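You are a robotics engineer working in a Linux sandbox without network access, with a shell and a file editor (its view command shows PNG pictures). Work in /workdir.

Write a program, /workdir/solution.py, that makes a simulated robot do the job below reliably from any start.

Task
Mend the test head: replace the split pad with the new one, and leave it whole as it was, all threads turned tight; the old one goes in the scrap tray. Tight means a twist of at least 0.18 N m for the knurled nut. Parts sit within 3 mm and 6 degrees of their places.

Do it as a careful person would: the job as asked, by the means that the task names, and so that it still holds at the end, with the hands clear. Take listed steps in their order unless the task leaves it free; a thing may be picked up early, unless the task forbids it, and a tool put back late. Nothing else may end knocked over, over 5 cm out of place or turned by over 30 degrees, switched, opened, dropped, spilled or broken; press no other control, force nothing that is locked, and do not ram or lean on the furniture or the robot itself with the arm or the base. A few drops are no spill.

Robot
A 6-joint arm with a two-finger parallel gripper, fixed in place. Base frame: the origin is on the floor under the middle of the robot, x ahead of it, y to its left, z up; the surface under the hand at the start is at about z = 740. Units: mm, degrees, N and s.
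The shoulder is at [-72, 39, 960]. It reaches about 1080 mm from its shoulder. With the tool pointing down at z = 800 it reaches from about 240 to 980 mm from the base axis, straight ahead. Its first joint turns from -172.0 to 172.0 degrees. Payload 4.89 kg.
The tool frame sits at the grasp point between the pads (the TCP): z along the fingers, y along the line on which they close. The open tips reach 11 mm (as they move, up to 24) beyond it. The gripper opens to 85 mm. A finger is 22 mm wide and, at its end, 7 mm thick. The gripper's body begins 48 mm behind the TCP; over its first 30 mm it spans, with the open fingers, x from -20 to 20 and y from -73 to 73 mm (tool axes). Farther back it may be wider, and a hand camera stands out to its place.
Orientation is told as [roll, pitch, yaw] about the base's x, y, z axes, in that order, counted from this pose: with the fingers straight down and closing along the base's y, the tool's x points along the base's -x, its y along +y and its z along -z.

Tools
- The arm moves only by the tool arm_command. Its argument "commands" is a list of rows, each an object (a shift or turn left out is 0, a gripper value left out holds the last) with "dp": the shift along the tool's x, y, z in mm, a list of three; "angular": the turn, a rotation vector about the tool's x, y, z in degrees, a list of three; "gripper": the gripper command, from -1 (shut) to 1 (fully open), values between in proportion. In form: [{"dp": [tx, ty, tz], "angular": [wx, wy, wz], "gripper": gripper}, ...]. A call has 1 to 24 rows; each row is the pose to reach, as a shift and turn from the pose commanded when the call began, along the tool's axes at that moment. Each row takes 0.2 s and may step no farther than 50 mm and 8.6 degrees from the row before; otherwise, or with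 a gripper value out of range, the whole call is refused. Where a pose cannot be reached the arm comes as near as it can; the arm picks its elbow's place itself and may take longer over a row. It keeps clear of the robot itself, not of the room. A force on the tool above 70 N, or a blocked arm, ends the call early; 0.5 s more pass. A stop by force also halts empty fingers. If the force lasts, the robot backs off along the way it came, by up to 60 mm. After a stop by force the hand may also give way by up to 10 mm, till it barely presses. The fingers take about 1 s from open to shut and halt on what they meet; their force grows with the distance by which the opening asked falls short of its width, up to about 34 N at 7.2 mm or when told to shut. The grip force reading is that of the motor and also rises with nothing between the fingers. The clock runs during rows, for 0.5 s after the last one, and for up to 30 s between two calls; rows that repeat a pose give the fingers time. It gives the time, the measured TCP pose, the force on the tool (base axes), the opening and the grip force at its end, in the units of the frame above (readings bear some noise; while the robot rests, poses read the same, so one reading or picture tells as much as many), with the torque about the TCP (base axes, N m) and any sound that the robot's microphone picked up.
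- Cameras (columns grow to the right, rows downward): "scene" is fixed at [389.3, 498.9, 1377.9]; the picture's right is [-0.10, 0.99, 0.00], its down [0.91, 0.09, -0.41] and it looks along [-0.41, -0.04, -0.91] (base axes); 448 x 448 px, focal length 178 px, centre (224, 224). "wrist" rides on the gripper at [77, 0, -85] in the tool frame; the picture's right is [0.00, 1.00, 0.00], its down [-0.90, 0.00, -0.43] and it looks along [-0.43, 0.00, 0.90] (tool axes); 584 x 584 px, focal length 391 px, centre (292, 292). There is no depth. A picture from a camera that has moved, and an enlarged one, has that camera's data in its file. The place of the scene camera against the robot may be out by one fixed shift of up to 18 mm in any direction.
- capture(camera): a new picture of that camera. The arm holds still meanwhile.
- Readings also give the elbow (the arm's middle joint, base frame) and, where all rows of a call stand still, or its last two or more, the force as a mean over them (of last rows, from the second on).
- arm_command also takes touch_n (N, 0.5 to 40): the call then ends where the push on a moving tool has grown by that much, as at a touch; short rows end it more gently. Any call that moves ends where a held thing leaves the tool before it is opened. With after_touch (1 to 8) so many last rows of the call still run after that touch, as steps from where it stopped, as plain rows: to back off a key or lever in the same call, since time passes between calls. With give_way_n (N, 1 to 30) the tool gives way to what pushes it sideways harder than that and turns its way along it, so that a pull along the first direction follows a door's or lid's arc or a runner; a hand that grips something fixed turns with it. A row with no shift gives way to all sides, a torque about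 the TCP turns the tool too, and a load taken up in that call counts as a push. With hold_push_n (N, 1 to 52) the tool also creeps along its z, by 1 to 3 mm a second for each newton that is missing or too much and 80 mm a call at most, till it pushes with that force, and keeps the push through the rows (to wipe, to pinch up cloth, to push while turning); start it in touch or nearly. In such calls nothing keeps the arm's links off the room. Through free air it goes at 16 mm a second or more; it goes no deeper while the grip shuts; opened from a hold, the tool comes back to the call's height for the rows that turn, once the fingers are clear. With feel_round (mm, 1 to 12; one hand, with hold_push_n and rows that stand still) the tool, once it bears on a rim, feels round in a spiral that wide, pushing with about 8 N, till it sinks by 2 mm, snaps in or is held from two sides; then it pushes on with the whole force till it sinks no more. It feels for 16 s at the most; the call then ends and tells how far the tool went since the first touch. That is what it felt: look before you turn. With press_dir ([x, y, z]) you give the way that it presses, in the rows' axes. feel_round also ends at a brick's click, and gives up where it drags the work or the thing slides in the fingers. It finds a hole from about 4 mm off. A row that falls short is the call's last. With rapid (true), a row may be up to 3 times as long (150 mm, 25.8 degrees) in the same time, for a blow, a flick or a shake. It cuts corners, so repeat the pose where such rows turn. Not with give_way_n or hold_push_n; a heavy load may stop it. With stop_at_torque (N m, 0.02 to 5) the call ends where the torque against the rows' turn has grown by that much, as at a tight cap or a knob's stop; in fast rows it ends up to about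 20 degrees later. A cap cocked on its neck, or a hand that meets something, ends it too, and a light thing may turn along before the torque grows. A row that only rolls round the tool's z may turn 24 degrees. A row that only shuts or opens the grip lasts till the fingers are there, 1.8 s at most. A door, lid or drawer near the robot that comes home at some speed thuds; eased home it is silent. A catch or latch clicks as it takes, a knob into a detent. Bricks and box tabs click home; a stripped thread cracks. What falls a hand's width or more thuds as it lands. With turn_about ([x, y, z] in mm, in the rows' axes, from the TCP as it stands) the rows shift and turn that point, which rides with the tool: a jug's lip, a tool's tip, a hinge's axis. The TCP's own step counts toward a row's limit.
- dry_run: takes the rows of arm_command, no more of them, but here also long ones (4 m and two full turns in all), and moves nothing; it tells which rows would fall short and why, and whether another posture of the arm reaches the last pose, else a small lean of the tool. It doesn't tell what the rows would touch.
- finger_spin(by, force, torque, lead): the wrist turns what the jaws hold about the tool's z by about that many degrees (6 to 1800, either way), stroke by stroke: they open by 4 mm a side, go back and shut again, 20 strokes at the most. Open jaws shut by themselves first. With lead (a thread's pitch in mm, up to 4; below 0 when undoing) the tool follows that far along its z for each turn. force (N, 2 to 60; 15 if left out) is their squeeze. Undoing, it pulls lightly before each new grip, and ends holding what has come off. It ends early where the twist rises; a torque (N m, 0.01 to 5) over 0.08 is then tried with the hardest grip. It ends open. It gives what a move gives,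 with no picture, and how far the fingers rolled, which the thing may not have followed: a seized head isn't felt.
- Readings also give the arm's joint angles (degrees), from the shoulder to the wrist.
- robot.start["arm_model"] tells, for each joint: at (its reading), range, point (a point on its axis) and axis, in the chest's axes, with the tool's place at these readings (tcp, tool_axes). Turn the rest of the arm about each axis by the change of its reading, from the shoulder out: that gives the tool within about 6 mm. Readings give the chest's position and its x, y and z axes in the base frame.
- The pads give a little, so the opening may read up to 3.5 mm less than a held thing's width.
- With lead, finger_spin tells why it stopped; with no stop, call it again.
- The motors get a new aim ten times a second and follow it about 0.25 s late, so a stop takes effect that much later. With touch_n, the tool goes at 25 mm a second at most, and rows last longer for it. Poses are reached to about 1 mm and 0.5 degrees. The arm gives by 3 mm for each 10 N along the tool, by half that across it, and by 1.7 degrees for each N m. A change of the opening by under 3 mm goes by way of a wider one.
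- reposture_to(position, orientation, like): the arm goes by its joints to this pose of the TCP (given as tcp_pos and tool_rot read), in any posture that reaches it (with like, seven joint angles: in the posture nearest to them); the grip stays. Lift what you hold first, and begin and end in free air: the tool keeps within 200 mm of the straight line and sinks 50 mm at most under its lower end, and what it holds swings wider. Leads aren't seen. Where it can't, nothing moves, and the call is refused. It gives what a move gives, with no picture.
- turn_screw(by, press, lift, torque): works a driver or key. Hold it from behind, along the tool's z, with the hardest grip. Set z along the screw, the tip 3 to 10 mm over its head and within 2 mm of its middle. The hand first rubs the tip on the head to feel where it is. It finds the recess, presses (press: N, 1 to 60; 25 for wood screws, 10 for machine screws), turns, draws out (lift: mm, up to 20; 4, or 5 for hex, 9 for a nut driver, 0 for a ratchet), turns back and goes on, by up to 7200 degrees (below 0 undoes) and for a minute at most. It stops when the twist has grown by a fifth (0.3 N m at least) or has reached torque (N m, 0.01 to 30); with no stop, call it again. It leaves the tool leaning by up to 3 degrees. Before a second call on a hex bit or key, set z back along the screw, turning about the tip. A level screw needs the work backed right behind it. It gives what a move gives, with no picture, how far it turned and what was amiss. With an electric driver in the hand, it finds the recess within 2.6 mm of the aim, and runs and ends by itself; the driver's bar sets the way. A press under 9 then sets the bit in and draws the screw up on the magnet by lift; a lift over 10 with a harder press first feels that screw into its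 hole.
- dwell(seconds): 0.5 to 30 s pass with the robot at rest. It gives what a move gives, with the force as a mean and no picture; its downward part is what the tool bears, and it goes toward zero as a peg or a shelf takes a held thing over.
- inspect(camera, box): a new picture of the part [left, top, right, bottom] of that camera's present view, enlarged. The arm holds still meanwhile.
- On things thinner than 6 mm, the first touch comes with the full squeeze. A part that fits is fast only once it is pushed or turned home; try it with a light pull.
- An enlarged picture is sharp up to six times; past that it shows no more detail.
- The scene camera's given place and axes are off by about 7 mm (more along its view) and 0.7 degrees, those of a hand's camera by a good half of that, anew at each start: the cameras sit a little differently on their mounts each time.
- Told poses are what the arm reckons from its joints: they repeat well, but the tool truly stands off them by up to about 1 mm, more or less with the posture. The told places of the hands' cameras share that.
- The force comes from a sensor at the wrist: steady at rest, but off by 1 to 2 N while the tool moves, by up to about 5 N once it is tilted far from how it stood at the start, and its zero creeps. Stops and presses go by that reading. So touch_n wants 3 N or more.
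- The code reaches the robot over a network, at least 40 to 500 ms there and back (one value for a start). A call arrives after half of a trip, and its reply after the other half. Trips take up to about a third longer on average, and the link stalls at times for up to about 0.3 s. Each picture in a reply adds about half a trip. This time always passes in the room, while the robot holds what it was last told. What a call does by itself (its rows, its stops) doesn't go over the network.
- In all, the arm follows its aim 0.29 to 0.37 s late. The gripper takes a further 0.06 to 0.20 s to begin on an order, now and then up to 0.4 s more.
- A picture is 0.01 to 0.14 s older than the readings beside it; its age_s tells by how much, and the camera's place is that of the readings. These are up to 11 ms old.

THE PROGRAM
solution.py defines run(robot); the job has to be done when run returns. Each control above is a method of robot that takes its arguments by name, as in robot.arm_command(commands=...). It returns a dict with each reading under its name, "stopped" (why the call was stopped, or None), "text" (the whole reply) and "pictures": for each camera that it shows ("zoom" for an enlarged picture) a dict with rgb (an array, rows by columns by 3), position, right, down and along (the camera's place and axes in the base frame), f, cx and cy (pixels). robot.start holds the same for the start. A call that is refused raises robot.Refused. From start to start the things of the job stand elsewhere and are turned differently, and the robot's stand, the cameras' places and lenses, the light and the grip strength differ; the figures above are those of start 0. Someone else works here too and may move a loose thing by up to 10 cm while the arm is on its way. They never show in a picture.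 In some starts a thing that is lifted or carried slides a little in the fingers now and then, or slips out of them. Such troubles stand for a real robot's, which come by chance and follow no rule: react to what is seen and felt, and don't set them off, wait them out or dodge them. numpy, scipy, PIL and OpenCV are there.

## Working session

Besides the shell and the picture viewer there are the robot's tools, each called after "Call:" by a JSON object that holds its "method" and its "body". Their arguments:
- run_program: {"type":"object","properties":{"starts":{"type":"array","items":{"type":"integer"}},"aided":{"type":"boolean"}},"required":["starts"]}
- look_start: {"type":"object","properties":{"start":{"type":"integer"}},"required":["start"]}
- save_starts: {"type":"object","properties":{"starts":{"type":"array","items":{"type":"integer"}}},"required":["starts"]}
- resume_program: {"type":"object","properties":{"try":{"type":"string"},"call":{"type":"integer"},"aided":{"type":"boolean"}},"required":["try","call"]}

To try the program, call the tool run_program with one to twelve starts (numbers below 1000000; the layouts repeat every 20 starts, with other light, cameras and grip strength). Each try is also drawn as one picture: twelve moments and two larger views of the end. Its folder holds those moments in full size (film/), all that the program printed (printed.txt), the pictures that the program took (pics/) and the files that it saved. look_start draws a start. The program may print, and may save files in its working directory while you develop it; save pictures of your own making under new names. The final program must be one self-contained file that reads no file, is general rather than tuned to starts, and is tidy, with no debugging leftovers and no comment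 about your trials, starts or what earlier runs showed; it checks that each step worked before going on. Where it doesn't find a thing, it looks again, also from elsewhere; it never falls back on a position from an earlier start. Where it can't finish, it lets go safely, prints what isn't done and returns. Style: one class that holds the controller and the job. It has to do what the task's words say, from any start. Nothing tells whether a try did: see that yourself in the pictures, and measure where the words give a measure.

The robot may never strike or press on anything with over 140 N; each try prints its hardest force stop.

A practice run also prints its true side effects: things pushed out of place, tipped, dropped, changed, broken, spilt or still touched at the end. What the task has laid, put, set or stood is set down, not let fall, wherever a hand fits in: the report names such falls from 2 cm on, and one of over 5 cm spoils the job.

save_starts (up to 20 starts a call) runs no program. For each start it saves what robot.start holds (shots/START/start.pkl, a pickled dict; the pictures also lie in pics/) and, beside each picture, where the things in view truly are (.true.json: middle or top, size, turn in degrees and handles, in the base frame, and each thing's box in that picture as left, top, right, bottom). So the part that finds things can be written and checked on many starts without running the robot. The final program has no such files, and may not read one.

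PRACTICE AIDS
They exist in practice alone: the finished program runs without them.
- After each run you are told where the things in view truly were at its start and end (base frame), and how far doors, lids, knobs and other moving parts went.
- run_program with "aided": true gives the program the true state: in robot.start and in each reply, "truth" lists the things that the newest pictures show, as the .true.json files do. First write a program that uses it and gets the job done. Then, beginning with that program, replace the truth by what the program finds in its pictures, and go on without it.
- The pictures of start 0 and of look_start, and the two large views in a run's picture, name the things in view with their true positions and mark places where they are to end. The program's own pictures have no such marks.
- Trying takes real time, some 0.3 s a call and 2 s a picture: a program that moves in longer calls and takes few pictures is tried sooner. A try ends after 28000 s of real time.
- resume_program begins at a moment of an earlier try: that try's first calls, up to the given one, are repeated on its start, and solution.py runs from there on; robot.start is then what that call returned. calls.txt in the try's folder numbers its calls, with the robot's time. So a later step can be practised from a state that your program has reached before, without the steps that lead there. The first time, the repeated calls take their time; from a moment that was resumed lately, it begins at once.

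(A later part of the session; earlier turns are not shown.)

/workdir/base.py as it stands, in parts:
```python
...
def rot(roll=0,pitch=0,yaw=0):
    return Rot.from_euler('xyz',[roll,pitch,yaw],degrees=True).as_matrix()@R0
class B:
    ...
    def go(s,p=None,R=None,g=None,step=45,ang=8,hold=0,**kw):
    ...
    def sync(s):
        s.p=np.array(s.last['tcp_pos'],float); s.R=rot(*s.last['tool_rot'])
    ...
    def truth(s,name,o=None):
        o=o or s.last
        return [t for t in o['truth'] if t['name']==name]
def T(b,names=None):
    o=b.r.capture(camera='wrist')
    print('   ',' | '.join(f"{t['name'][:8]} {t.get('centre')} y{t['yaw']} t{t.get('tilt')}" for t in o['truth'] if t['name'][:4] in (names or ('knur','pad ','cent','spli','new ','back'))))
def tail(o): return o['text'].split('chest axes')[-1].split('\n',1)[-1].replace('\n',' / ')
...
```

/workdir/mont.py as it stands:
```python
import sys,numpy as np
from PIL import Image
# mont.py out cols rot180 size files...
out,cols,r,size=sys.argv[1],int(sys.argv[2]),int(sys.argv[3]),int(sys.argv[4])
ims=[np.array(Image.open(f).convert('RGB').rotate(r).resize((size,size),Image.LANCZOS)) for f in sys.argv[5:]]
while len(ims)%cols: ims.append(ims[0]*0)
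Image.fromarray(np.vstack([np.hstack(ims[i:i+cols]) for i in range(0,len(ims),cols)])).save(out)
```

```bash
cd /workdir; grep -v STOP runs/006_start0/printed.txt | grep -v '^    ' | sed 's/stopped in.*/STOP/; s/cmd \[[^]]*\]//' | cut -c1-135 | head -66; P=runs/006_start0/pics; ls $P/*.png | xargs -n1 basename | tr '\n' ' '; python3 mont.py a.png 5 180 380 $P/*zoom.png
```

```text
lifted t 200.2  [175.7, 685.0, 925.1] [0.1, -0.4, -140.3] F [0.0, -0.4, -0.3] T [0.04, 0.0, -0.02] op 28.1 33.5 None
down t 210.3  [120.4, 559.6, 767.1] [-0.1, 0.2, 90.2] F [0.2, -0.4, 0.2] T [0.07, 0.02, 0.01] op 28.1 34.3 STOP
 t 218.8  [281.2, 685.1, 866.1] [0.1, 0.0, 89.7] F [-0.2, -0.1, 0.5] T [0.01, -0.04, 0.02] op 42.9 0.1 None
grip t 226.2  [281.2, 685.3, 866.3] [0.0, -0.1, -60.0] F [1.2, 0.0, 0.8] T [0.13, -0.02, 0.0] op 28.1 33.6 None
turned t 229.4  [281.9, 685.0, 867.0] [0.0, 0.1, -150.1] F [2.3, 1.1, 1.4] T [-0.07, -0.08, -0.03] op 28.1 33.7 None
pull t 230.9  [281.9, 685.0, 867.0] [-0.1, 0.1, -150.0] F [3.2, 1.5, -3.5] T [-0.01, -0.07, -0.01] op 28.1 33.4 None
[3.14, 1.33, -3.34]
grip t 238.0  [281.1, 685.1, 867.2] [0.0, 0.1, -60.0] F [0.9, -0.3, -0.1] T [0.1, -0.02, -0.01] op 28.1 34.0 None
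turned t 241.3  [281.7, 684.8, 867.7] [0.0, 0.0, -149.9] F [3.1, -0.1, -0.1] T [0.04, -0.01, -0.03] op 28.1 34.0 None
pull t 242.8  [281.7, 684.8, 867.7] [0.0, 0.0, -149.8] F [3.7, 1.0, -3.6] T [0.12, -0.01, -0.01] op 28.1 33.6 None
[3.73, 0.93, -3.7]
grip t 250.2  [281.2, 685.0, 867.7] [0.0, 0.0, -60.0] F [-0.4, 0.5, 0.4] T [-0.02, -0.12, 0.0] op 28.1 34.3 None
turned t 253.5  [281.7, 684.9, 868.5] [0.0, 0.1, -150.1] F [3.4, 0.2, -0.4] T [0.07, 0.07, -0.02] op 28.1 34.0 None
pull t 254.9  [281.7, 684.9, 868.5] [0.0, 0.1, -150.0] F [3.6, 0.6, -4.2] T [0.21, -0.02, 0.0] op 28.1 33.9 None
[3.62, 0.52, -4.26]
grip t 262.2  [281.4, 684.8, 868.3] [0.0, 0.2, -60.2] F [0.5, 0.5, -0.2] T [-0.02, -0.03, -0.01] op 28.1 33.8 None
turned t 265.5  [281.6, 684.8, 869.2] [0.0, -0.2, -150.3] F [-0.7, 0.9, -0.4] T [-0.24, -0.15, -0.03] op 28.1 33.9 None
pull t 266.9  [281.6, 684.8, 869.2] [0.0, -0.1, -150.3] F [0.3, 0.8, -8.8] T [-0.2, -0.07, 0.0] op 28.1 33.5 None
[0.22, 1.31, -7.6]
grip t 274.4  [281.6, 684.6, 869.1] [-0.1, 0.2, -60.3] F [-0.8, -0.5, 1.0] T [0.03, -0.07, -0.02] op 28.1 33.4 None
turned t 277.6  [281.3, 684.7, 869.9] [0.0, -0.2, -150.1] F [0.1, -0.2, 0.0] T [-0.12, -0.08, -0.03] op 28.1 33.9 None
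pull t 279.1  [281.3, 684.7, 869.9] [-0.1, -0.1, -150.1] F [0.2, 0.3, -8.5] T [-0.1, -0.11, 0.0] op 28.1 33.7 None
[0.43, 0.66, -7.22]
grip t 286.4  [281.3, 684.8, 870.2] [0.0, 0.2, -60.0] F [0.3, 0.3, 0.1] T [0.04, -0.12, 0.0] op 28.1 33.5 None
turned t 289.6  [281.6, 684.9, 870.9] [0.0, -0.2, -149.9] F [-1.6, 1.0, 0.5] T [-0.25, -0.3, -0.03] op 28.1 34.4 None
pull t 291.1  [281.6, 684.9, 870.9] [-0.1, -0.1, -149.9] F [-1.3, 0.9, -5.5] T [-0.21, -0.31, 0.02] op 28.1 33.4 None
[-1.32, 1.03, -4.39]
grip t 298.3  [281.4, 684.8, 870.8] [0.1, 0.2, -60.1] F [0.3, -0.6, 0.3] T [0.11, 0.01, 0.01] op 28.1 34.0 None
turned t 301.5  [281.6, 684.7, 871.6] [0.1, 0.0, -149.9] F [1.1, -0.3, 0.0] T [0.04, 0.09, -0.04] op 28.1 34.1 None
pull t 303.0  [281.6, 684.7, 871.6] [0.1, 0.0, -150.0] F [0.7, -0.1, -8.5] T [0.03, 0.04, 0.01] op 28.1 33.9 None
[1.16, 0.21, -6.92]
grip t 310.9  [281.4, 684.9, 871.5] [0.2, 0.1, -60.0] F [0.5, 0.4, 0.7] T [0.04, -0.12, 0.01] op 28.1 33.5 None
turned t 314.2  [281.8, 684.9, 872.3] [0.0, 0.0, -149.8] F [2.9, 1.6, 0.0] T [-0.21, -0.08, -0.03] op 28.1 34.0 None
pull t 315.7  [281.8, 684.9, 872.3] [0.0, 0.1, -149.7] F [3.8, 2.6, -6.4] T [-0.11, -0.14, 0.0] op 28.1 34.2 None
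[3.7, 2.32, -6.15]
grip t 323.1  [281.5, 684.9, 872.3] [0.2, 0.3, -60.3] F [-0.2, 0.1, 1.0] T [-0.02, -0.06, 0.01] op 28.1 34.0 None
turned t 326.5  [281.4, 684.7, 873.4] [0.0, -0.1, -150.0] F [-0.1, -0.8, 0.3] T [0.1, -0.03, 0.0] op 28.1 34.0 None
pull t 328.0  [281.2, 685.0, 875.4] [0.0, -0.1, -150.1] F [-0.2, 0.1, -0.6] T [-0.03, -0.03, -0.01] op 28.1 33.8 None
[-0.22, -0.13, -0.28]
lifted t 330.2  [281.2, 684.8, 925.5] [0.0, -0.1, -150.1] F [-0.3, -0.4, -0.5] T [0.03, -0.03, 0.0] op 28.1 33.8 None
down t 340.1  [180.2, 520.7, 767.5] [0.0, -0.2, 90.0] F [-0.1, -0.3, 0.3] T [0.03, -0.01, 0.02] op 28.1 34.2 STOP
 t 349.6  [227.6, 684.7, 872.2] [0.0, 0.2, 90.0] F [0.2, -0.5, 0.4] T [0.05, 0.02, 0.0] op 42.9 0.1 None
nose t 351.6  [228.3, 684.8, 872.5] [-0.2, 0.2, 90.0] F [2.9, 0.2, 0.0] T [-0.02, -0.02, 0.0] op 20.7 34.2 None
pull t 353.4  [228.3, 684.8, 872.5] [0.0, 0.3, 90.0] F [0.7, 0.0, -5.8] T [0.0, -0.03, 0.01] op 20.7 33.9 None
pull t 354.9  [228.3, 684.6, 876.5] [0.0, 0.2, 90.0] F [-0.4, -0.5, 0.0] T [0.04, -0.04, 0.0] op 20.7 33.8 None
pull t 356.4  [228.4, 684.6, 879.4] [0.0, 0.2, 90.0] F [0.2, -0.5, -0.3] T [0.04, 0.03, 0.0] op 20.7 33.4 None
pull t 357.9  [228.4, 684.5, 881.5] [0.0, 0.2, 90.0] F [-0.2, -1.0, 0.0] T [0.11, -0.02, 0.0] op 20.7 34.0 None
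lifted t 359.7  [228.2, 684.4, 925.1] [0.0, 0.2, 90.0] F [-0.7, -0.4, -0.3] T [0.04, -0.08, 0.0] op 20.7 34.2 None
down t 367.5  [239.6, 519.2, 767.0] [0.0, 0.2, 90.0] F [0.1, -0.4, 0.3] T [0.04, -0.02, 0.0] op 20.7 33.3 STOP
 t 380.5  [228.3, 685.1, 851.9] [0.1, 0.1, 0.1] F [-0.9, -0.2, 0.9] T [0.02, -0.13, 0.01] op 64.0 0.0 None
holder t 383.2  [228.3, 685.0, 852.0] [0.0, 0.2, 0.1] F [-0.2, -0.3, 1.2] T [0.03, -0.05, 0.0] op 44.1 33.5 None
pull t 385.1  [228.1, 685.0, 853.5] [0.0, 0.2, 0.1] F [-0.2, -0.4, -0.5] T [0.03, -0.03, 0.0] op 44.1 33.2 None
pull t 386.5  [228.2, 684.9, 856.1] [0.0, 0.2, 0.1] F [-0.2, -0.3, -1.0] T [0.02, -0.04, 0.01] op 44.1 33.4 None
pull t 388.0  [228.2, 685.1, 858.6] [0.0, 0.2, 0.1] F [-0.5, -0.4, -1.6] T [0.05, -0.07, -0.02] op 44.1 33.2 None
pull t 389.6  [228.1, 685.0, 861.3] [0.0, 0.2, 0.1] F [-0.3, -0.5, -1.7] T [0.06, -0.05, -0.01] op 44.1 33.1 None
lifted t 391.9  [228.0, 685.0, 925.1] [0.1, 0.2, 0.1] F [0.5, -1.2, -1.7] T [0.16, 0.06, -0.01] op 44.1 33.4 None
down t 399.8  [40.4, 641.6, 773.7] [-0.1, 0.1, 0.1] F [0.3, 0.4, -0.3] T [-0.03, 0.02, 0.0] op 0.0 28.0 STOP
 t 411.4  [227.9, 684.6, 856.1] [0.1, 0.0, 89.8] F [-0.4, 0.5, -0.1] T [-0.08, -0.06, 0.01] op 51.1 0.1 None
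pad t 413.4  [227.9, 684.7, 856.4] [0.1, 0.0, 89.8] F [0.4, 0.5, 1.0] T [-0.09, 0.02, 0.01] op 26.5 33.4 None
pull t 415.2  [228.0, 684.4, 858.4] [0.1, 0.0, 89.8] F [-0.1, -0.4, -0.5] T [0.04, -0.03, 0.0] op 26.5 33.9 None
pull t 416.7  [228.0, 684.5, 861.2] [0.1, 0.0, 89.8] F [0.0, -0.4, -0.6] T [0.03, -0.02, -0.01] op 26.5 34.0 None
pull t 418.2  [227.7, 684.5, 863.1] [0.1, -0.1, 89.8] F [-0.6, 0.7, 0.2] T [-0.11, -0.1, 0.01] op 26.5 33.7 None
pull t 419.7  [227.8, 684.5, 865.9] [0.1, -0.1, 89.8] F [-0.5, -0.2, 0.0] T [0.03, -0.06, -0.01] op 26.5 33.2 None
lifted t 421.7  [227.9, 684.3, 924.6] [0.1, -0.1, 89.8] F [-0.8, -0.8, 0.1] T [0.09, -0.12, -0.01] op 26.5 34.1 None
down t 429.9  [461.0, 642.7, 780.3] [-0.1, -0.1, 89.9] F [0.3, -0.2, 0.2] T [0.04, 0.01, 0.0] op 26.5 33.8 STOP
014_zoom.png 022_wrist.png 086_wrist.png 088_zoom.png 096_wrist.png 099_wrist.png 100_zoom.png 102_zoom.png 105_zoom.png 111_zoom.png 119_wrist.png 122_wrist.png 123_zoom.png 125_wrist.png 127_wrist.png 129_wrist.png 136_zoom.png 143_wrist.png 146_wrist.png 147_zoom.png 149_zoom.png 152_zoom.png 158_zoom.png 165_wrist.png 169_wrist.png 170_zoom.png 172_wrist.png 173_zoom.png 
```

View /workdir/a.png

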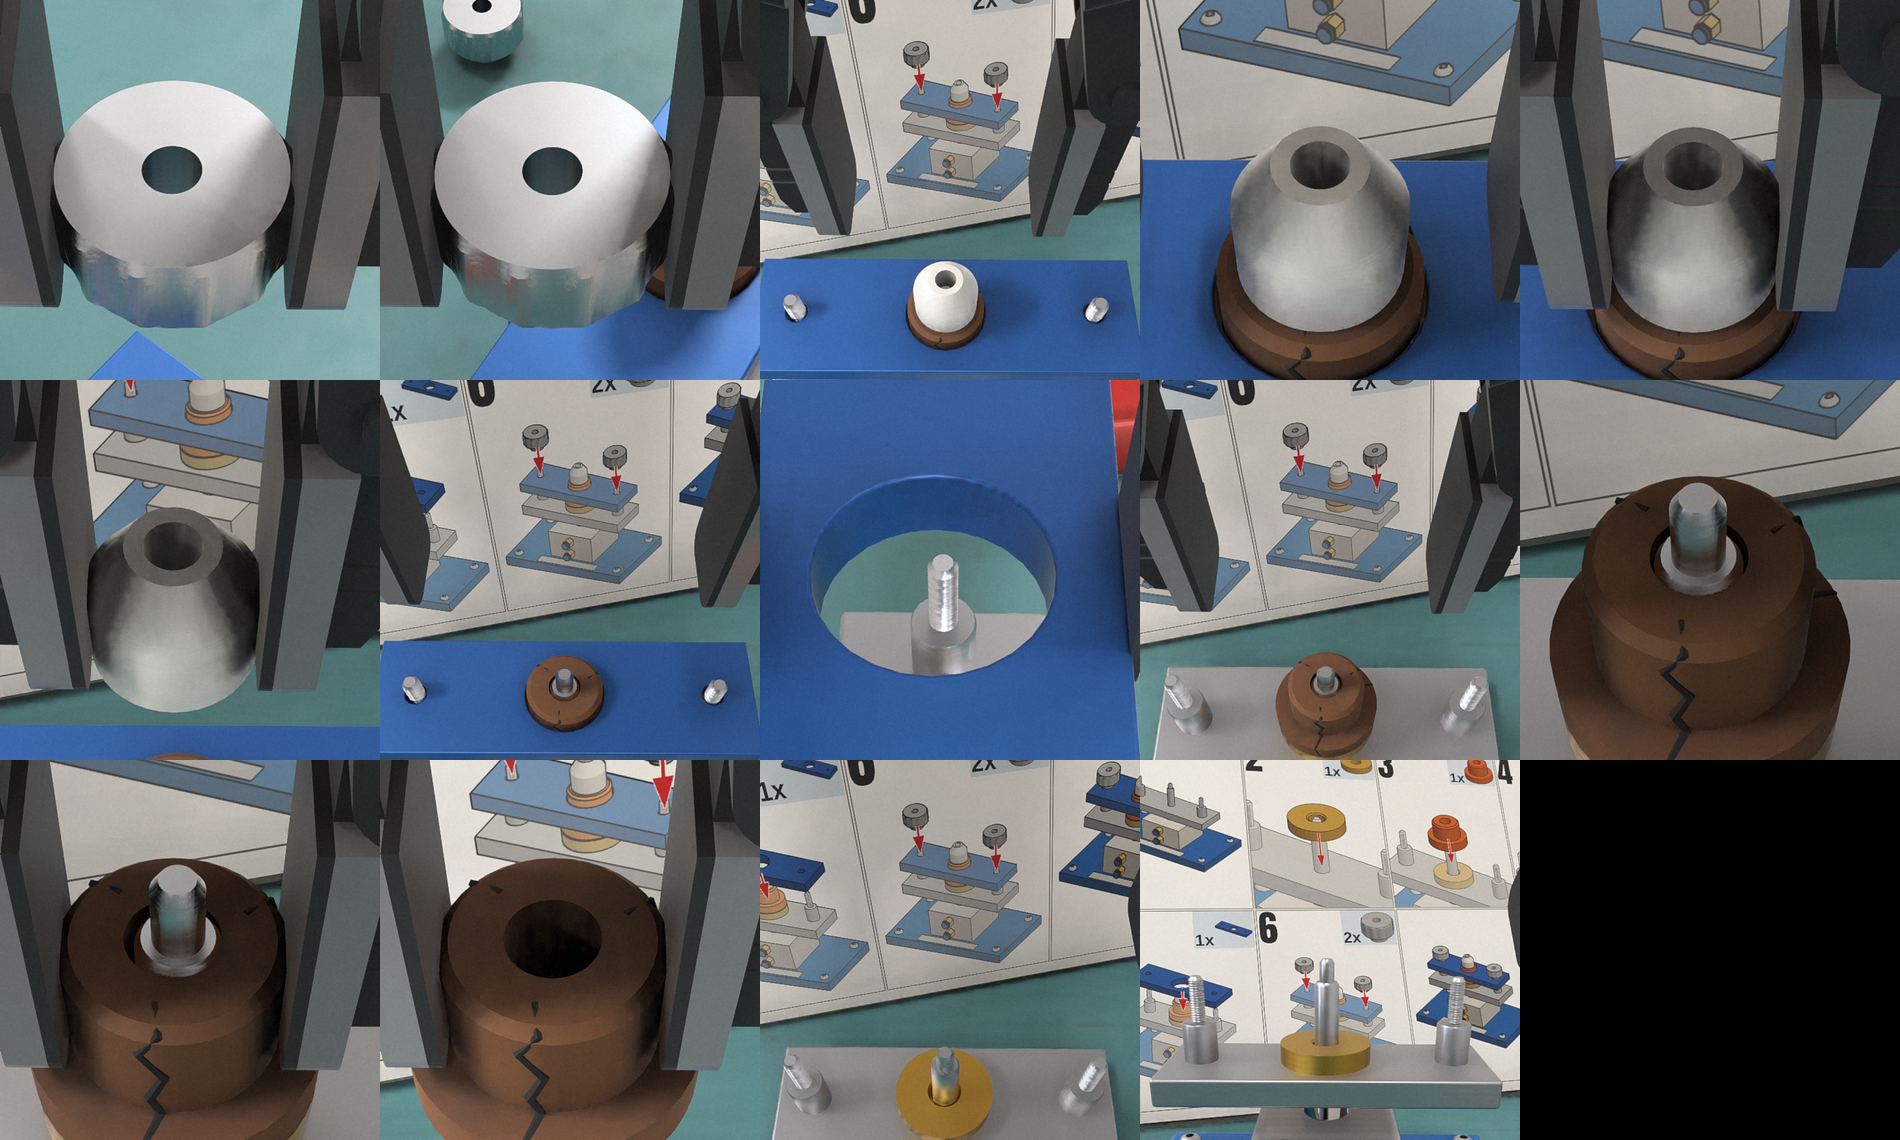

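```bash
cd /workdir; grep -A5 'lifted t 391' runs/006_start0/printed.txt | cut -c1-330; sed -n 112,124p runs/006_start0/calls.txt; grep '^    ' runs/006_start0/printed.txt | cut -c1-330 | sed -n 2,3p
```

```text
lifted t 391.9 cmd [228. 685. 925.] [228.0, 685.0, 925.1] [0.1, 0.2, 0.1] F [0.5, -1.2, -1.7] T [0.16, 0.06, -0.01] op 44.1 33.4 None
STOP stopped in row 7: the held thing left the tool; the commanded pose is now the measured one
STOP stopped in row 3: the force on the tool changed by as much as was asked; the commanded pose now lies on the row's line, as far along as the tool got
down t 399.8 cmd [ 40.4 641.6 773.7] [40.4, 641.6, 773.7] [-0.1, 0.1, 0.1] F [0.3, 0.4, -0.3] T [-0.03, 0.02, 0.0] op 0.0 28.0 stopped in row 3: the force on the tool changed by as much as was asked; the commanded pose now lies on the row's line, as far along as the tool got
    new pad [355.0, 533.0, 752.0] y-57.0 t0 | pad hold [41.0, 635.0, 745.0] y0.0 t0 | centring [239.0, 520.0, 749.0] y0.0 t0 | knurled  [121.0, 560.0, 749.0] y0.0 t0 | knurled  [180.0, 521.0, 749.0] y151.0 t0
    backing  [228.0, 685.0, 816.0] y0.0 t0 | new pad [355.0, 533.0, 752.0] y-57.0 t0 | pad hold [41.0, 635.0, 745.0] y0.0 t0 | centring [239.0, 520.0, 749.0] y0.0 t0 | knurled  [121.0, 560.0, 749.0] y0.0 t0 | knurled  [180.0, 521.0, 749.0] y151.0 t0 | split pa [228.0, 685.0, 832.0] y0.0 t0
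112 383.2 s arm_command
113 383.5 s capture
114 385.1 s arm_command
115 386.5 s arm_command
116 388.0 s arm_command
117 389.6 s arm_command
118 391.9 s arm_command
119 392.2 s inspect
120 393.4 s arm_command
121 395.3 s arm_command
122 398.4 s arm_command
123 399.8 s arm_command
124 401.9 s arm_command
    new pad [355.0, 533.0, 752.0] y-57.0 t0 | pad hold [228.0, 685.0, 834.0] y0.0 t0 | centring [228.0, 685.0, 855.0] y0.0 t0 | knurled  [121.0, 560.0, 749.0] y0.0 t0 | knurled  [281.0, 685.0, 857.0] y-89.0 t0 | split pa [228.0, 685.0, 832.0] y0.0 t0
    new pad [355.0, 533.0, 752.0] y-57.0 t0 | pad hold [228.0, 685.0, 834.0] y0.0 t0 | centring [228.0, 685.0, 855.0] y0.0 t0 | knurled  [121.0, 560.0, 749.0] y0.0 t0 | knurled  [180.0, 521.0, 749.0] y151.0 t0 | split pa [228.0, 685.0, 832.0] y0.0 t0
```

View /workdir/runs/006_start0/pics/173_zoom.png

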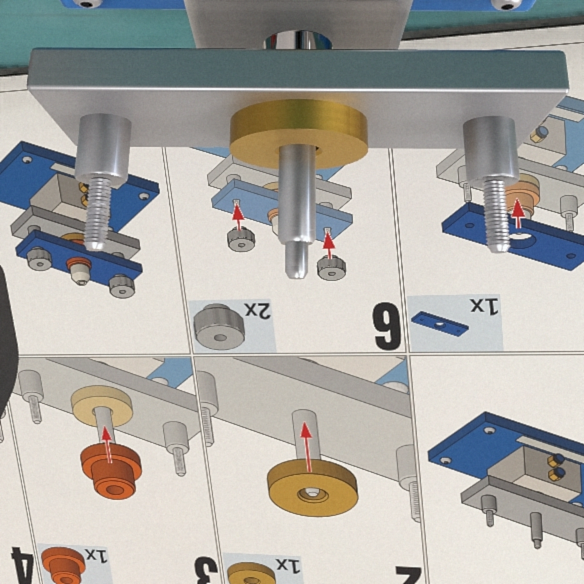

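```bash
cd /workdir; cat > exp5.py <<'E'
def sh(b,tag):
    o=b.last; print(tag,o['time_s'],o['tcp_pos'],o['tool_rot'],'F',o.get('mean force',o['force']),'Tz',o['torque'][2],'op',o['opening'],tail(o)[:110] if '\n' in o['text'].split('chest axes')[-1] else '')
def take(b,xy,z,yaw,g=0.1):
    b.go([b.p[0],b.p[1],925]); b.go([xy[0],xy[1],925],rot(0,0,yaw),g=g); b.go([xy[0],xy[1],z+30]); b.go([xy[0],xy[1],z],step=10); b.go(g=-1); sh(b,'grip'); b.go([xy[0],xy[1],925],step=30)
def run(robot):
    b=B(robot)
    take(b,(355,533),776,90)
    b.go([228,685,925]); b.go([228,685,898],hold=1); sh(b,'hover')
    for d in (.3,.3,.3,-.3,-.3,-.3):
        b.go(b.p+[d,d,0]); print(b.p,b.last['tcp_pos'])
    b.go([228,685,850],step=3,touch_n=5); sh(b,'pad down'); b.go(g=0.1); T(b,['new '])
    take(b,(239.4,519.6),766,90)
    b.go([228,685,925]); b.go([228,685,888],hold=1); sh(b,'hover')
    b.go([228,685,866],step=2,touch_n=4); sh(b,'nose down')
    for k in range(5):
        b.go(b.p+[0,0,-1.2],hold=2); sh(b,'push')
    z=b.last['tcp_pos'][2]
    b.go([228,685,z],hold=2); sh(b,'rest')
    b.go([228,685,z+1],hold=2); sh(b,'pull')
    b.go([228,685,z+1.6],hold=2); sh(b,'pull')
    b.go([228,685,z],hold=2); sh(b,'rest')
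    b.go(g=0.1); T(b,['cent','new '])
    take(b,(41,635),763,0,g=0.6)
    b.go([228,685,925]); b.go([228,685,892],hold=1); sh(b,'hover'); T(b,['pad '])
    b.go([228,685,846],step=3,touch_n=5); sh(b,'holder down'); b.go(g=0.6); T(b,['pad '])
    take(b,(121,560),767,90)
    b.go([175,685,925]); b.go(None,rot(0,0,210)); b.go([175,685,884],hold=1); sh(b,'hover')
    b.go([175,685,866],step=2,touch_n=4); sh(b,'nut down'); T(b,['knur'])
    z=b.p[2]-1; b.go([175,685,z])
    for i in range(12):
        rows=[dict(dp=[0,0,22.5*k/360],angular=[0,0,22.5*k]) for k in range(1,13)]
        o=robot.arm_command(commands=rows,stop_at_torque=0.1); b.last=o; sh(b,'turned')
        if o['stopped']: break
        z-=.75; b.p=np.array([175,685,z]); b.R=rot(0,0,210)
        rows=[dict(gripper=-0.1)]+[dict(angular=[0,0,-22.5*k]) for k in range(1,13)]+[dict(angular=[0,0,-270])]*2+[dict(angular=[0,0,-270],gripper=-1)]
        o=robot.arm_command(commands=rows); b.last=o
    b.sync(); T(b,['knur'])
    b.go(hold=2); sh(b,'rest')
    b.go(g=-0.1); b.go(None,rot(0,0,90)); b.go(g=-1,hold=2); sh(b,'regrip')
    for k in range(6):
        b.go(None,rot(0,0,90-1.0*(k+1)),hold=1); sh(b,'twist')
        if abs(b.last['torque'][2])>0.35: break
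    b.go(g=0.1); T(b,['knur'])
    take(b,(180,521),767,90)
    b.go([281,685,925]); b.go([281,685,884],hold=1); sh(b,'hover')
    b.go([281,685,866],step=2,touch_n=4); sh(b,'nut down'); T(b,['knur'])
    for i in range(6):
        o=robot.finger_spin(by=1800,lead=1.0,torque=0.28,force=15); b.last=o; b.sync(); sh(b,'spin'); print(tail(o))
        if o['stopped']: break
    b.go(b.p+[0,0,60]); T(b)
E
cat base.py exp5.py > solution.py
```

```text
(no output)
```

Call:
{"method": "resume_program", "body": {"try": "runs/006_start0", "call": 148, "aided": true}}

```text
start 0: the program ran to its end; ended at 812 s after 106 calls; force stops 0; side effects: none; picture: runs/007_start0/film.png
truly, at the start (base frame, mm): backing ring middle [228.0, 685.0, 816.0], turned 0.0 degrees; new pad middle [355.0, 533.0, 752.0], turned -57.0 degrees; pad holder middle [228.0, 685.0, 834.0], turned 0.0 degrees; centring nose middle [228.0, 685.0, 855.0], turned 0.0 degrees; knurled nut middle [175.0, 685.0, 848.0], turned 0.0 degrees; knurled nut middle [281.0, 685.0, 848.0], turned 0.0 degrees; split pad middle [228.0, 685.0, 832.0], turned 0.0 degrees; scrap top [461.0, 643.0, 744.0], turned -172.0 degrees
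truly, at the end (base frame, mm): backing ring middle [228.0, 685.0, 816.0], turned 0.0 degrees; new pad middle [283.0, 570.0, 752.0], turned -55.0 degrees; pad holder middle [227.0, 686.0, 833.0], turned 0.0 degrees; centring nose middle [228.0, 685.0, 856.0], turned 2.0 degrees; knurled nut middle [175.0, 685.0, 847.0], turned -20.0 degrees; knurled nut middle [281.0, 685.0, 847.0], turned 23.0 degrees; split pad middle [461.0, 643.0, 756.0], turned 0.0 degrees; scrap top [461.0, 643.0, 744.0], turned -172.0 degrees; leaflet middle [270.0, 890.0, 873.0], turned 13.0 degrees; scrap tray middle [461.0, 643.0, 753.0], turned -172.0 degrees
9 stopped in row 7: the torque grew by the amount asked; the commanded pose is now the measured one
    knurled  [175.0, 685.0, 847.0] y-14.0 t0 | knurled  [180.0, 521.0, 749.0] y151.0 t0
rest 614.1 [175.5, 685.8, 864.1] [-0.3, 0.0, 91.5] F [0.72, 0.0, 0.19] Tz -0.03 op 26.9 
regrip 618.5 [175.6, 685.7, 864.2] [0.2, 0.1, 90.5] F [-0.01, 0.23, 0.3] Tz 0.01 op 26.9 
twist 619.7 [175.6, 685.7, 864.2] [0.2, 0.1, 89.7] F [0.0, 0.8, 0.0] Tz 0.1 op 26.9 
twist 621.0 [175.6, 685.7, 864.2] [0.1, 0.0, 88.7] F [2.1, 0.5, -0.2] Tz 0.06 op 26.9 
twist 622.3 [175.6, 685.7, 864.2] [0.1, 0.0, 87.8] F [-0.7, 0.4, 0.3] Tz 0.13 op 26.9 
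twist 623.5 [175.6, 685.7, 864.1] [0.1, 0.1, 86.6] F [1.3, -0.3, 0.1] Tz 0.09 op 26.9 
twist 624.8 [175.6, 685.7, 864.1] [0.1, 0.0, 85.7] F [-0.9, -0.7, 1.1] Tz 0.07 op 26.9 
twist 626.1 [175.7, 685.7, 864.1] [0.1, 0.0, 84.8] F [-1.1, 0.0, -0.2] Tz 0.06 op 26.9 
    knurled  [175.0, 685.0, 847.0] y-20.0 t0 | knurled  [180.0, 521.0, 749.0] y151.0 t0
grip 635.7 [181.0, 520.5, 767.4] [0.2, 0.0, 90.3] F [-0.09, -0.37, 0.81] Tz 0.0 op 28.1 
hover 641.1 [280.9, 685.8, 883.9] [0.1, 0.0, 90.3] F [-0.3, -0.3, 0.0] Tz 0.0 op 27.3 
STOP stopped in row 8: the force on the tool changed by as much as was asked; the commanded pose now lies on the row's line, as far along as the tool got
nut down 643.5 [281.6, 684.8, 871.5] [0.0, 0.1, 90.3] F [-0.2, -0.4, 1.0] Tz 0.02 op 27.3 stopped in row 8: the force on the tool changed by as much as was asked; the commanded pose now lies on the ro
    knurled  [175.0, 685.0, 847.0] y-20.0 t0 | knurled  [281.0, 685.0, 854.0] y163.0 t0
spin 709.1 [281.3, 684.8, 868.3] [0.7, -0.2, -89.1] F [-0.67, 0.24, 0.36] Tz -0.02 op 41.0 fingers rolled: 1080.0 / strokes: 7
fingers rolled: 1080.0 / strokes: 7
spin 772.9 [281.6, 684.5, 865.2] [-0.3, -0.6, -88.9] F [-0.15, 0.12, 0.14] Tz -0.02 op 41.0 fingers rolled: 900.0 / strokes: 6
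fingers rolled: 900.0 / strokes: 6
spin 809.8 [281.4, 684.8, 864.4] [-0.4, 0.3, 8.6] F [-0.46, 0.21, -0.03] Tz -0.01 op 41.0 fingers rolled: 305.0 / strokes: 4 / stopped: the twist at the wrist rose to the torque asked for
fingers rolled: 305.0 / strokes: 4 / stopped: the twist at the wrist rose to the torque asked for
    backing  [228.0, 685.0, 816.0] y0.0 t0 | new pad [283.0, 570.0, 752.0] y-55.0 t0 | pad hold [227.0, 686.0, 833.0] y0.0 t0 | centring [228.0, 685.0, 856.0] y2.0 t0 | knurled  [175.0, 685.0, 847.0] y-20.0 t0 | knurled  [281.0, 685.0, 847.0] y23.0 t0 | split pa [461.0, 643.0, 756.0] y0.0 t0
```

```bash
cd /workdir; grep -v ^STOP runs/007_start0/printed.txt | cut -c1-220 | head -58
```

```text
grip 443.1 [355.0, 533.3, 775.9] [0.0, -0.1, 90.1] F [-0.68, -0.09, 0.82] Tz 0.0 op 0.0 
hover 449.8 [227.8, 684.4, 898.5] [0.0, -0.1, 90.1] F [-0.5, -0.5, -0.1] Tz 0.0 op 0.0 
[228.3 685.3 898. ] [228.3, 685.5, 898.6]
[228.6 685.6 898. ] [228.2, 685.4, 898.6]
[228.9 685.9 898. ] [228.2, 685.4, 898.6]
[228.6 685.6 898. ] [228.2, 685.4, 898.6]
[228.3 685.3 898. ] [228.2, 685.4, 898.6]
[228. 685. 898.] [227.3, 684.1, 898.7]
pad down 458.9 [227.9, 685.0, 877.9] [0.0, 0.0, 90.1] F [-0.4, 0.3, 1.6] Tz 0.01 op 0.0 stopped in row 10: the force on the tool changed by as much as was asked; the commanded pose now lies on the r
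    new pad [283.0, 570.0, 752.0] y-55.0 t0
grip 468.7 [239.4, 519.6, 765.4] [0.0, -0.1, 90.1] F [-0.69, -0.38, 1.48] Tz 0.0 op 20.7 
hover 473.9 [227.3, 684.4, 888.3] [0.0, -0.1, 90.1] F [0.1, 0.0, -0.1] Tz 0.0 op 20.7 
nose down 476.2 [228.1, 684.4, 877.1] [-0.1, 0.0, 90.1] F [-0.4, -0.6, 0.1] Tz 0.01 op 20.7 stopped in row 8: the force on the tool changed by as much as was asked; the commanded pose now lies on the ro
push 477.6 [228.1, 684.3, 876.4] [0.0, 0.0, 90.1] F [-0.27, -0.18, 0.05] Tz 0.01 op 20.7 
push 479.1 [228.0, 684.4, 875.2] [0.0, 0.0, 90.1] F [-0.19, 0.3, 0.22] Tz 0.0 op 20.7 
push 480.6 [228.2, 684.4, 874.2] [0.0, -0.1, 90.1] F [-0.12, 0.54, -0.39] Tz 0.01 op 20.7 
push 482.1 [228.3, 684.3, 872.2] [0.0, -0.1, 90.1] F [-0.42, 0.24, -0.15] Tz 0.01 op 20.7 
push 483.5 [228.4, 684.3, 871.8] [0.0, -0.1, 90.1] F [-0.34, -0.16, 1.78] Tz 0.01 op 20.7 
rest 485.0 [228.4, 684.6, 871.9] [-0.1, 0.1, 90.1] F [0.23, -2.27, 1.21] Tz 0.02 op 20.7 
pull 486.5 [228.5, 684.6, 872.2] [0.0, 0.2, 90.1] F [-0.02, -2.76, -0.38] Tz 0.0 op 20.7 
pull 488.0 [228.5, 684.6, 872.3] [0.0, 0.2, 90.1] F [-0.17, -2.75, 0.04] Tz 0.0 op 20.7 
rest 489.4 [228.4, 684.6, 872.1] [-0.1, 0.1, 90.1] F [0.82, -2.72, 0.94] Tz 0.0 op 20.7 
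    new pad [283.0, 570.0, 752.0] y-55.0 t0 | centring [228.0, 685.0, 856.0] y2.0 t0
grip 501.1 [40.7, 635.3, 764.7] [0.2, 0.4, 0.1] F [-0.22, -0.17, 2.32] Tz 0.12 op 44.1 
hover 508.0 [228.2, 685.0, 892.0] [0.1, 0.2, 0.1] F [0.4, 0.1, -1.3] Tz 0.0 op 44.1 
    pad hold [228.0, 685.0, 872.0] y0.0 t0
holder down 512.3 [227.7, 685.3, 853.4] [0.1, 0.2, 0.1] F [0.0, -0.1, -1.0] Tz 0.0 op 44.1 stopped in row 16: the force on the tool changed by as much as was asked; the commanded pose now lies on the r
    pad hold [227.0, 686.0, 833.0] y0.0 t0
grip 523.7 [120.4, 560.2, 766.8] [0.1, 0.0, 89.7] F [-0.04, -0.71, 0.35] Tz 0.01 op 26.9 
hover 532.8 [175.2, 685.2, 883.7] [-0.1, -0.1, -150.3] F [-0.1, -0.2, 1.0] Tz 0.01 op 26.9 
nut down 535.3 [175.8, 685.1, 871.1] [0.0, -0.2, -150.3] F [0.2, 0.5, 1.1] Tz -0.02 op 26.9 stopped in row 9: the force on the tool changed by as much as was asked; the commanded pose now lies on the ro
    knurled  [175.0, 685.0, 854.0] y105.0 t0 | knurled  [180.0, 521.0, 749.0] y151.0 t0
turned 540.9 [175.3, 685.2, 870.4] [0.0, 0.0, -59.9] F [3.3, 0.8, 2.2] Tz 0.02 op 26.9 
turned 549.5 [176.0, 684.1, 868.6] [0.2, -0.2, -60.3] F [2.3, -2.4, 0.6] Tz 0.02 op 26.9 
turned 558.7 [175.7, 684.4, 868.2] [0.1, -0.3, -60.3] F [4.2, -2.4, 0.3] Tz 0.02 op 26.9 
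turned 568.0 [175.8, 684.1, 866.9] [-0.1, -0.3, -60.3] F [5.7, -2.9, 0.3] Tz 0.02 op 26.9 
turned 576.9 [175.7, 684.1, 866.4] [0.1, -0.3, -60.2] F [4.8, -1.9, 0.7] Tz 0.01 op 26.9 
turned 586.1 [175.8, 684.2, 865.8] [0.1, -0.3, -60.6] F [5.5, -1.3, 3.0] Tz 0.0 op 26.9 
turned 595.4 [175.9, 683.9, 864.5] [0.0, -0.2, -60.2] F [5.3, -2.7, 0.3] Tz 0.0 op 27.3 
turned 604.6 [175.8, 683.9, 864.1] [0.2, -0.3, -60.2] F [4.4, -3.4, 0.4] Tz 0.02 op 27.3 
turned 612.2 [175.5, 685.8, 864.1] [-0.3, 0.0, 91.1] F [0.5, 0.6, 0.1] Tz -0.12 op 26.9 stopped in row 7: the torque grew by the amount asked; the commanded pose is now the measured one
    knurled  [175.0, 685.0, 847.0] y-14.0 t0 | knurled  [180.0, 521.0, 749.0] y151.0 t0
rest 614.1 [175.5, 685.8, 864.1] [-0.3, 0.0, 91.5] F [0.72, 0.0, 0.19] Tz -0.03 op 26.9 
regrip 618.5 [175.6, 685.7, 864.2] [0.2, 0.1, 90.5] F [-0.01, 0.23, 0.3] Tz 0.01 op 26.9 
twist 619.7 [175.6, 685.7, 864.2] [0.2, 0.1, 89.7] F [0.0, 0.8, 0.0] Tz 0.1 op 26.9 
twist 621.0 [175.6, 685.7, 864.2] [0.1, 0.0, 88.7] F [2.1, 0.5, -0.2] Tz 0.06 op 26.9 
twist 622.3 [175.6, 685.7, 864.2] [0.1, 0.0, 87.8] F [-0.7, 0.4, 0.3] Tz 0.13 op 26.9 
twist 623.5 [175.6, 685.7, 864.1] [0.1, 0.1, 86.6] F [1.3, -0.3, 0.1] Tz 0.09 op 26.9 
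twist 624.8 [175.6, 685.7, 864.1] [0.1, 0.0, 85.7] F [-0.9, -0.7, 1.1] Tz 0.07 op 26.9 
twist 626.1 [175.7, 685.7, 864.1] [0.1, 0.0, 84.8] F [-1.1, 0.0, -0.2] Tz 0.06 op 26.9 
    knurled  [175.0, 685.0, 847.0] y-20.0 t0 | knurled  [180.0, 521.0, 749.0] y151.0 t0
grip 635.7 [181.0, 520.5, 767.4] [0.2, 0.0, 90.3] F [-0.09, -0.37, 0.81] Tz 0.0 op 28.1 
hover 641.1 [280.9, 685.8, 883.9] [0.1, 0.0, 90.3] F [-0.3, -0.3, 0.0] Tz 0.0 op 27.3 
nut down 643.5 [281.6, 684.8, 871.5] [0.0, 0.1, 90.3] F [-0.2, -0.4, 1.0] Tz 0.02 op 27.3 stopped in row 8: the force on the tool changed by as much as was asked; the commanded pose now lies on the ro
    knurled  [175.0, 685.0, 847.0] y-20.0 t0 | knurled  [281.0, 685.0, 854.0] y163.0 t0
spin 709.1 [281.3, 684.8, 868.3] [0.7, -0.2, -89.1] F [-0.67, 0.24, 0.36] Tz -0.02 op 41.0 fingers rolled: 1080.0 / strokes: 7
fingers rolled: 1080.0 / strokes: 7
spin 772.9 [281.6, 684.5, 865.2] [-0.3, -0.6, -88.9] F [-0.15, 0.12, 0.14] Tz -0.02 op 41.0 fingers rolled: 900.0 / strokes: 6
```

```bash
cd /workdir; python3 - <<'E'
import pickle,numpy as np
from base import rot
for s in range(0,20,3):
    d=pickle.load(open(f'shots/{s}/start.pkl','rb'));w=d['pictures']['wrist'];R=rot(*d['tool_rot'])
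    print(np.round(R.T@(w['position']-d['tcp_pos']),2),np.round(R.T@w['along'],4),np.round(R.T@w['right'],4))
E
cat > exp6.py <<'E'
def run(robot):
    import pickle
    b=B(robot); data=[]
    def shot(tag,box=None):
        o=robot.capture(camera='wrist') if box is None else robot.inspect(camera='wrist',box=box)
        data.append(dict(tag=tag,pic=list(o['pictures'].values())[0],tcp=b.last['tcp_pos'],rot=b.last['tool_rot'],truth=o['truth'],j=b.last['joint angles']))
        return o
    b.go([b.p[0],b.p[1],1150]); b.go([300,520,1150],rot(0,0,90),hold=2); o=shot('over')
    H=np.array(b.truth('pad holder',o)[0]['centre']); N=b.truth('new pad',o); S=b.truth('scrap',o)
    b.go([H[0]+60,H[1],1150],rot(0,0,0),hold=2); o=shot('over'); N=N or b.truth('new pad',o); S=S or b.truth('scrap',o)
    for yaw,back,z in ((-60,25,930),(0,0,915),(45,25,990),(90,30,915),(180,0,915)):
        R=rot(0,0,yaw)
        b.go(np.array([H[0],H[1],z])+R[:,0]*back,R,hold=2); shot('cal',[132,130,452,450])
    b.go([H[0],H[1],1000],rot(0,0,90))
    if N:
        c=N[0]['centre']; b.go([c[0],c[1],1000],rot(0,0,90)); b.go([c[0],c[1],930],hold=2); shot('pad'); shot('padz',[232,165,352,285])
    if S:
        c=S[0]['top']; b.go([b.p[0],b.p[1],1000]); b.go([c[0],c[1],1000],rot(0,0,90)); b.go([c[0],c[1],930],hold=2); shot('tray')
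    pickle.dump(data,open('data.pkl','wb'))
E
cat base.py exp6.py > solution.py
```

```text
[ 78.1   0.  -83.7] [-0.4311 -0.0012  0.9024] [-5.0e-04  1.0e+00  1.1e-03]
[ 75.7    0.45 -83.8 ] [-4.313e-01  6.000e-04  9.022e-01] [1.4e-03 1.0e+00 2.0e-04]
[ 76.2   -0.97 -83.7 ] [-0.43   -0.001   0.9028] [-1.e-03  1.e+00  6.e-04]
[ 78.4   1.  -83.7] [-0.4304  0.0017  0.9026] [-6.0e-04  1.0e+00 -2.2e-03]
[ 78.3   -1.15 -83.4 ] [-0.4315  0.0011  0.9021] [ 4.e-04  1.e+00 -9.e-04]
[ 75.    1.1 -83.6] [-4.308e-01  5.000e-04  9.025e-01] [-1.e-04  1.e+00 -5.e-04]
[ 75.2  -0.7 -84. ] [-4.291e-01 -1.000e-04  9.032e-01] [1.1e-03 1.0e+00 7.0e-04]
```

Call:
{"method": "run_program", "body": {"starts": [0,10,11,15], "aided": true}}

```text
start 0: the program ran to its end; ended at 38 s after 24 calls; force stops 0; side effects: none; picture: runs/008_start0/film.png
truly, at the start (base frame, mm): backing ring middle [228.0, 685.0, 816.0], turned 0.0 degrees; new pad middle [355.0, 533.0, 752.0], turned -57.0 degrees; pad holder middle [228.0, 685.0, 834.0], turned 0.0 degrees; centring nose middle [228.0, 685.0, 855.0], turned 0.0 degrees; knurled nut middle [175.0, 685.0, 848.0], turned 0.0 degrees; knurled nut middle [281.0, 685.0, 848.0], turned 0.0 degrees; split pad middle [228.0, 685.0, 832.0], turned 0.0 degrees; scrap top [461.0, 643.0, 744.0], turned -172.0 degrees
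truly, at the end (base frame, mm): new pad middle [355.0, 533.0, 752.0], turned -57.0 degrees; pad holder middle [228.0, 685.0, 834.0], turned 0.0 degrees; centring nose middle [228.0, 685.0, 855.0], turned 0.0 degrees; knurled nut middle [175.0, 685.0, 848.0], turned 0.0 degrees; knurled nut middle [281.0, 685.0, 848.0], turned 0.0 degrees; scrap top [461.0, 643.0, 744.0], turned -172.0 degrees; scrap tray middle [461.0, 643.0, 753.0], turned -172.0 degrees; leaflet middle [270.0, 890.0, 873.0], turned 13.0 degrees

start 10: the program ran to its end; ended at 41 s after 24 calls; force stops 0; side effects: none; picture: runs/008_start10/film.png
truly, at the start (base frame, mm): backing ring middle [178.0, 685.0, 816.0], turned 0.0 degrees; new pad middle [179.0, 771.0, 752.0], turned 24.0 degrees; pad holder middle [178.0, 685.0, 834.0], turned 0.0 degrees; centring nose middle [178.0, 685.0, 855.0], turned 0.0 degrees; knurled nut middle [125.0, 685.0, 848.0], turned 0.0 degrees; knurled nut middle [231.0, 685.0, 848.0], turned 0.0 degrees; split pad middle [178.0, 685.0, 832.0], turned 0.0 degrees; scrap top [410.0, 643.0, 744.0], turned -130.0 degrees; scrap tray middle [410.0, 643.0, 753.0], turned -130.0 degrees
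truly, at the end (base frame, mm): new pad middle [179.0, 771.0, 752.0], turned 24.0 degrees; pad holder middle [178.0, 685.0, 834.0], turned 0.0 degrees; centring nose middle [178.0, 685.0, 855.0], turned 0.0 degrees; knurled nut middle [125.0, 685.0, 848.0], turned 0.0 degrees; knurled nut middle [231.0, 685.0, 848.0], turned 0.0 degrees; split pad middle [178.0, 685.0, 832.0], turned 0.0 degrees; scrap top [410.0, 643.0, 744.0], turned -130.0 degrees; scrap tray middle [410.0, 643.0, 753.0], turned -130.0 degrees; leaflet middle [143.0, 935.0, 873.0], turned -5.0 degrees

start 11: the program ran to its end; ended at 38 s after 24 calls; force stops 0; side effects: none; picture: runs/008_start11/film.png
truly, at the start (base frame, mm): new pad middle [363.0, 869.0, 752.0], turned 79.0 degrees; pad holder middle [278.0, 685.0, 834.0], turned 0.0 degrees; centring nose middle [278.0, 685.0, 855.0], turned 0.0 degrees; knurled nut middle [225.0, 685.0, 848.0], turned 0.0 degrees; knurled nut middle [331.0, 685.0, 848.0], turned 0.0 degrees; scrap top [455.0, 628.0, 744.0], turned 97.0 degrees
truly, at the end (base frame, mm): backing ring middle [278.0, 685.0, 816.0], turned 0.0 degrees; new pad middle [363.0, 869.0, 752.0], turned 79.0 degrees; pad holder middle [278.0, 685.0, 834.0], turned 0.0 degrees; centring nose middle [278.0, 685.0, 855.0], turned 0.0 degrees; knurled nut middle [225.0, 685.0, 848.0], turned 0.0 degrees; knurled nut middle [331.0, 685.0, 848.0], turned 0.0 degrees; split pad middle [278.0, 685.0, 832.0], turned 0.0 degrees; scrap top [455.0, 628.0, 744.0], turned 97.0 degrees; scrap tray middle [455.0, 628.0, 753.0], turned 97.0 degrees

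start 15: the program ran to its end; ended at 36 s after 24 calls; force stops 0; side effects: none; picture: runs/008_start15/film.png
truly, at the start (base frame, mm): new pad middle [445.0, 383.0, 752.0], turned 67.0 degrees; pad holder middle [278.0, 535.0, 834.0], turned 0.0 degrees; centring nose middle [278.0, 535.0, 855.0], turned 0.0 degrees; knurled nut middle [225.0, 535.0, 848.0], turned 0.0 degrees; knurled nut middle [331.0, 535.0, 848.0], turned 0.0 degrees; split pad middle [278.0, 535.0, 832.0], turned 0.0 degrees; scrap top [498.0, 595.0, 744.0], turned 0.0 degrees
truly, at the end (base frame, mm): new pad middle [445.0, 383.0, 752.0], turned 67.0 degrees; pad holder middle [278.0, 535.0, 834.0], turned 0.0 degrees; scrap top [498.0, 595.0, 744.0], turned 0.0 degrees; scrap tray middle [498.0, 595.0, 753.0], turned 0.0 degrees; leaflet middle [402.0, 831.0, 873.0], turned -18.0 degrees
```

```bash
cd /workdir; ls runs runs/008*
```

```text
runs:
002_start1
003_start0
004_start0
005_start0
006_start0
007_start0
008_start0
008_start10
008_start11
008_start15

runs/008_start0:
calls.txt
data.pkl
film
film.png
pics
printed.txt
solution.py

runs/008_start10:
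calls.txt
data.pkl
film
film.png
pics
printed.txt
solution.py

runs/008_start11:
calls.txt
data.pkl
film
film.png
pics
printed.txt
solution.py

runs/008_start15:
calls.txt
data.pkl
film
film.png
pics
printed.txt
solution.py
```

```bash
cd /workdir; python3 - <<'E'
import pickle,numpy as np,cv2
from PIL import Image
rows=[]
for s in (0,10,11,15):
    d=pickle.load(open(f'runs/008_start{s}/data.pkl','rb'))
    rows.append(np.hstack([cv2.resize(d[i]['pic']['rgb'],(300,300),interpolation=cv2.INTER_AREA) for i in (0,1,2,3,5,8)]))
Image.fromarray(np.vstack(rows)).save('a.png')
E
```

```text
(no output)
```

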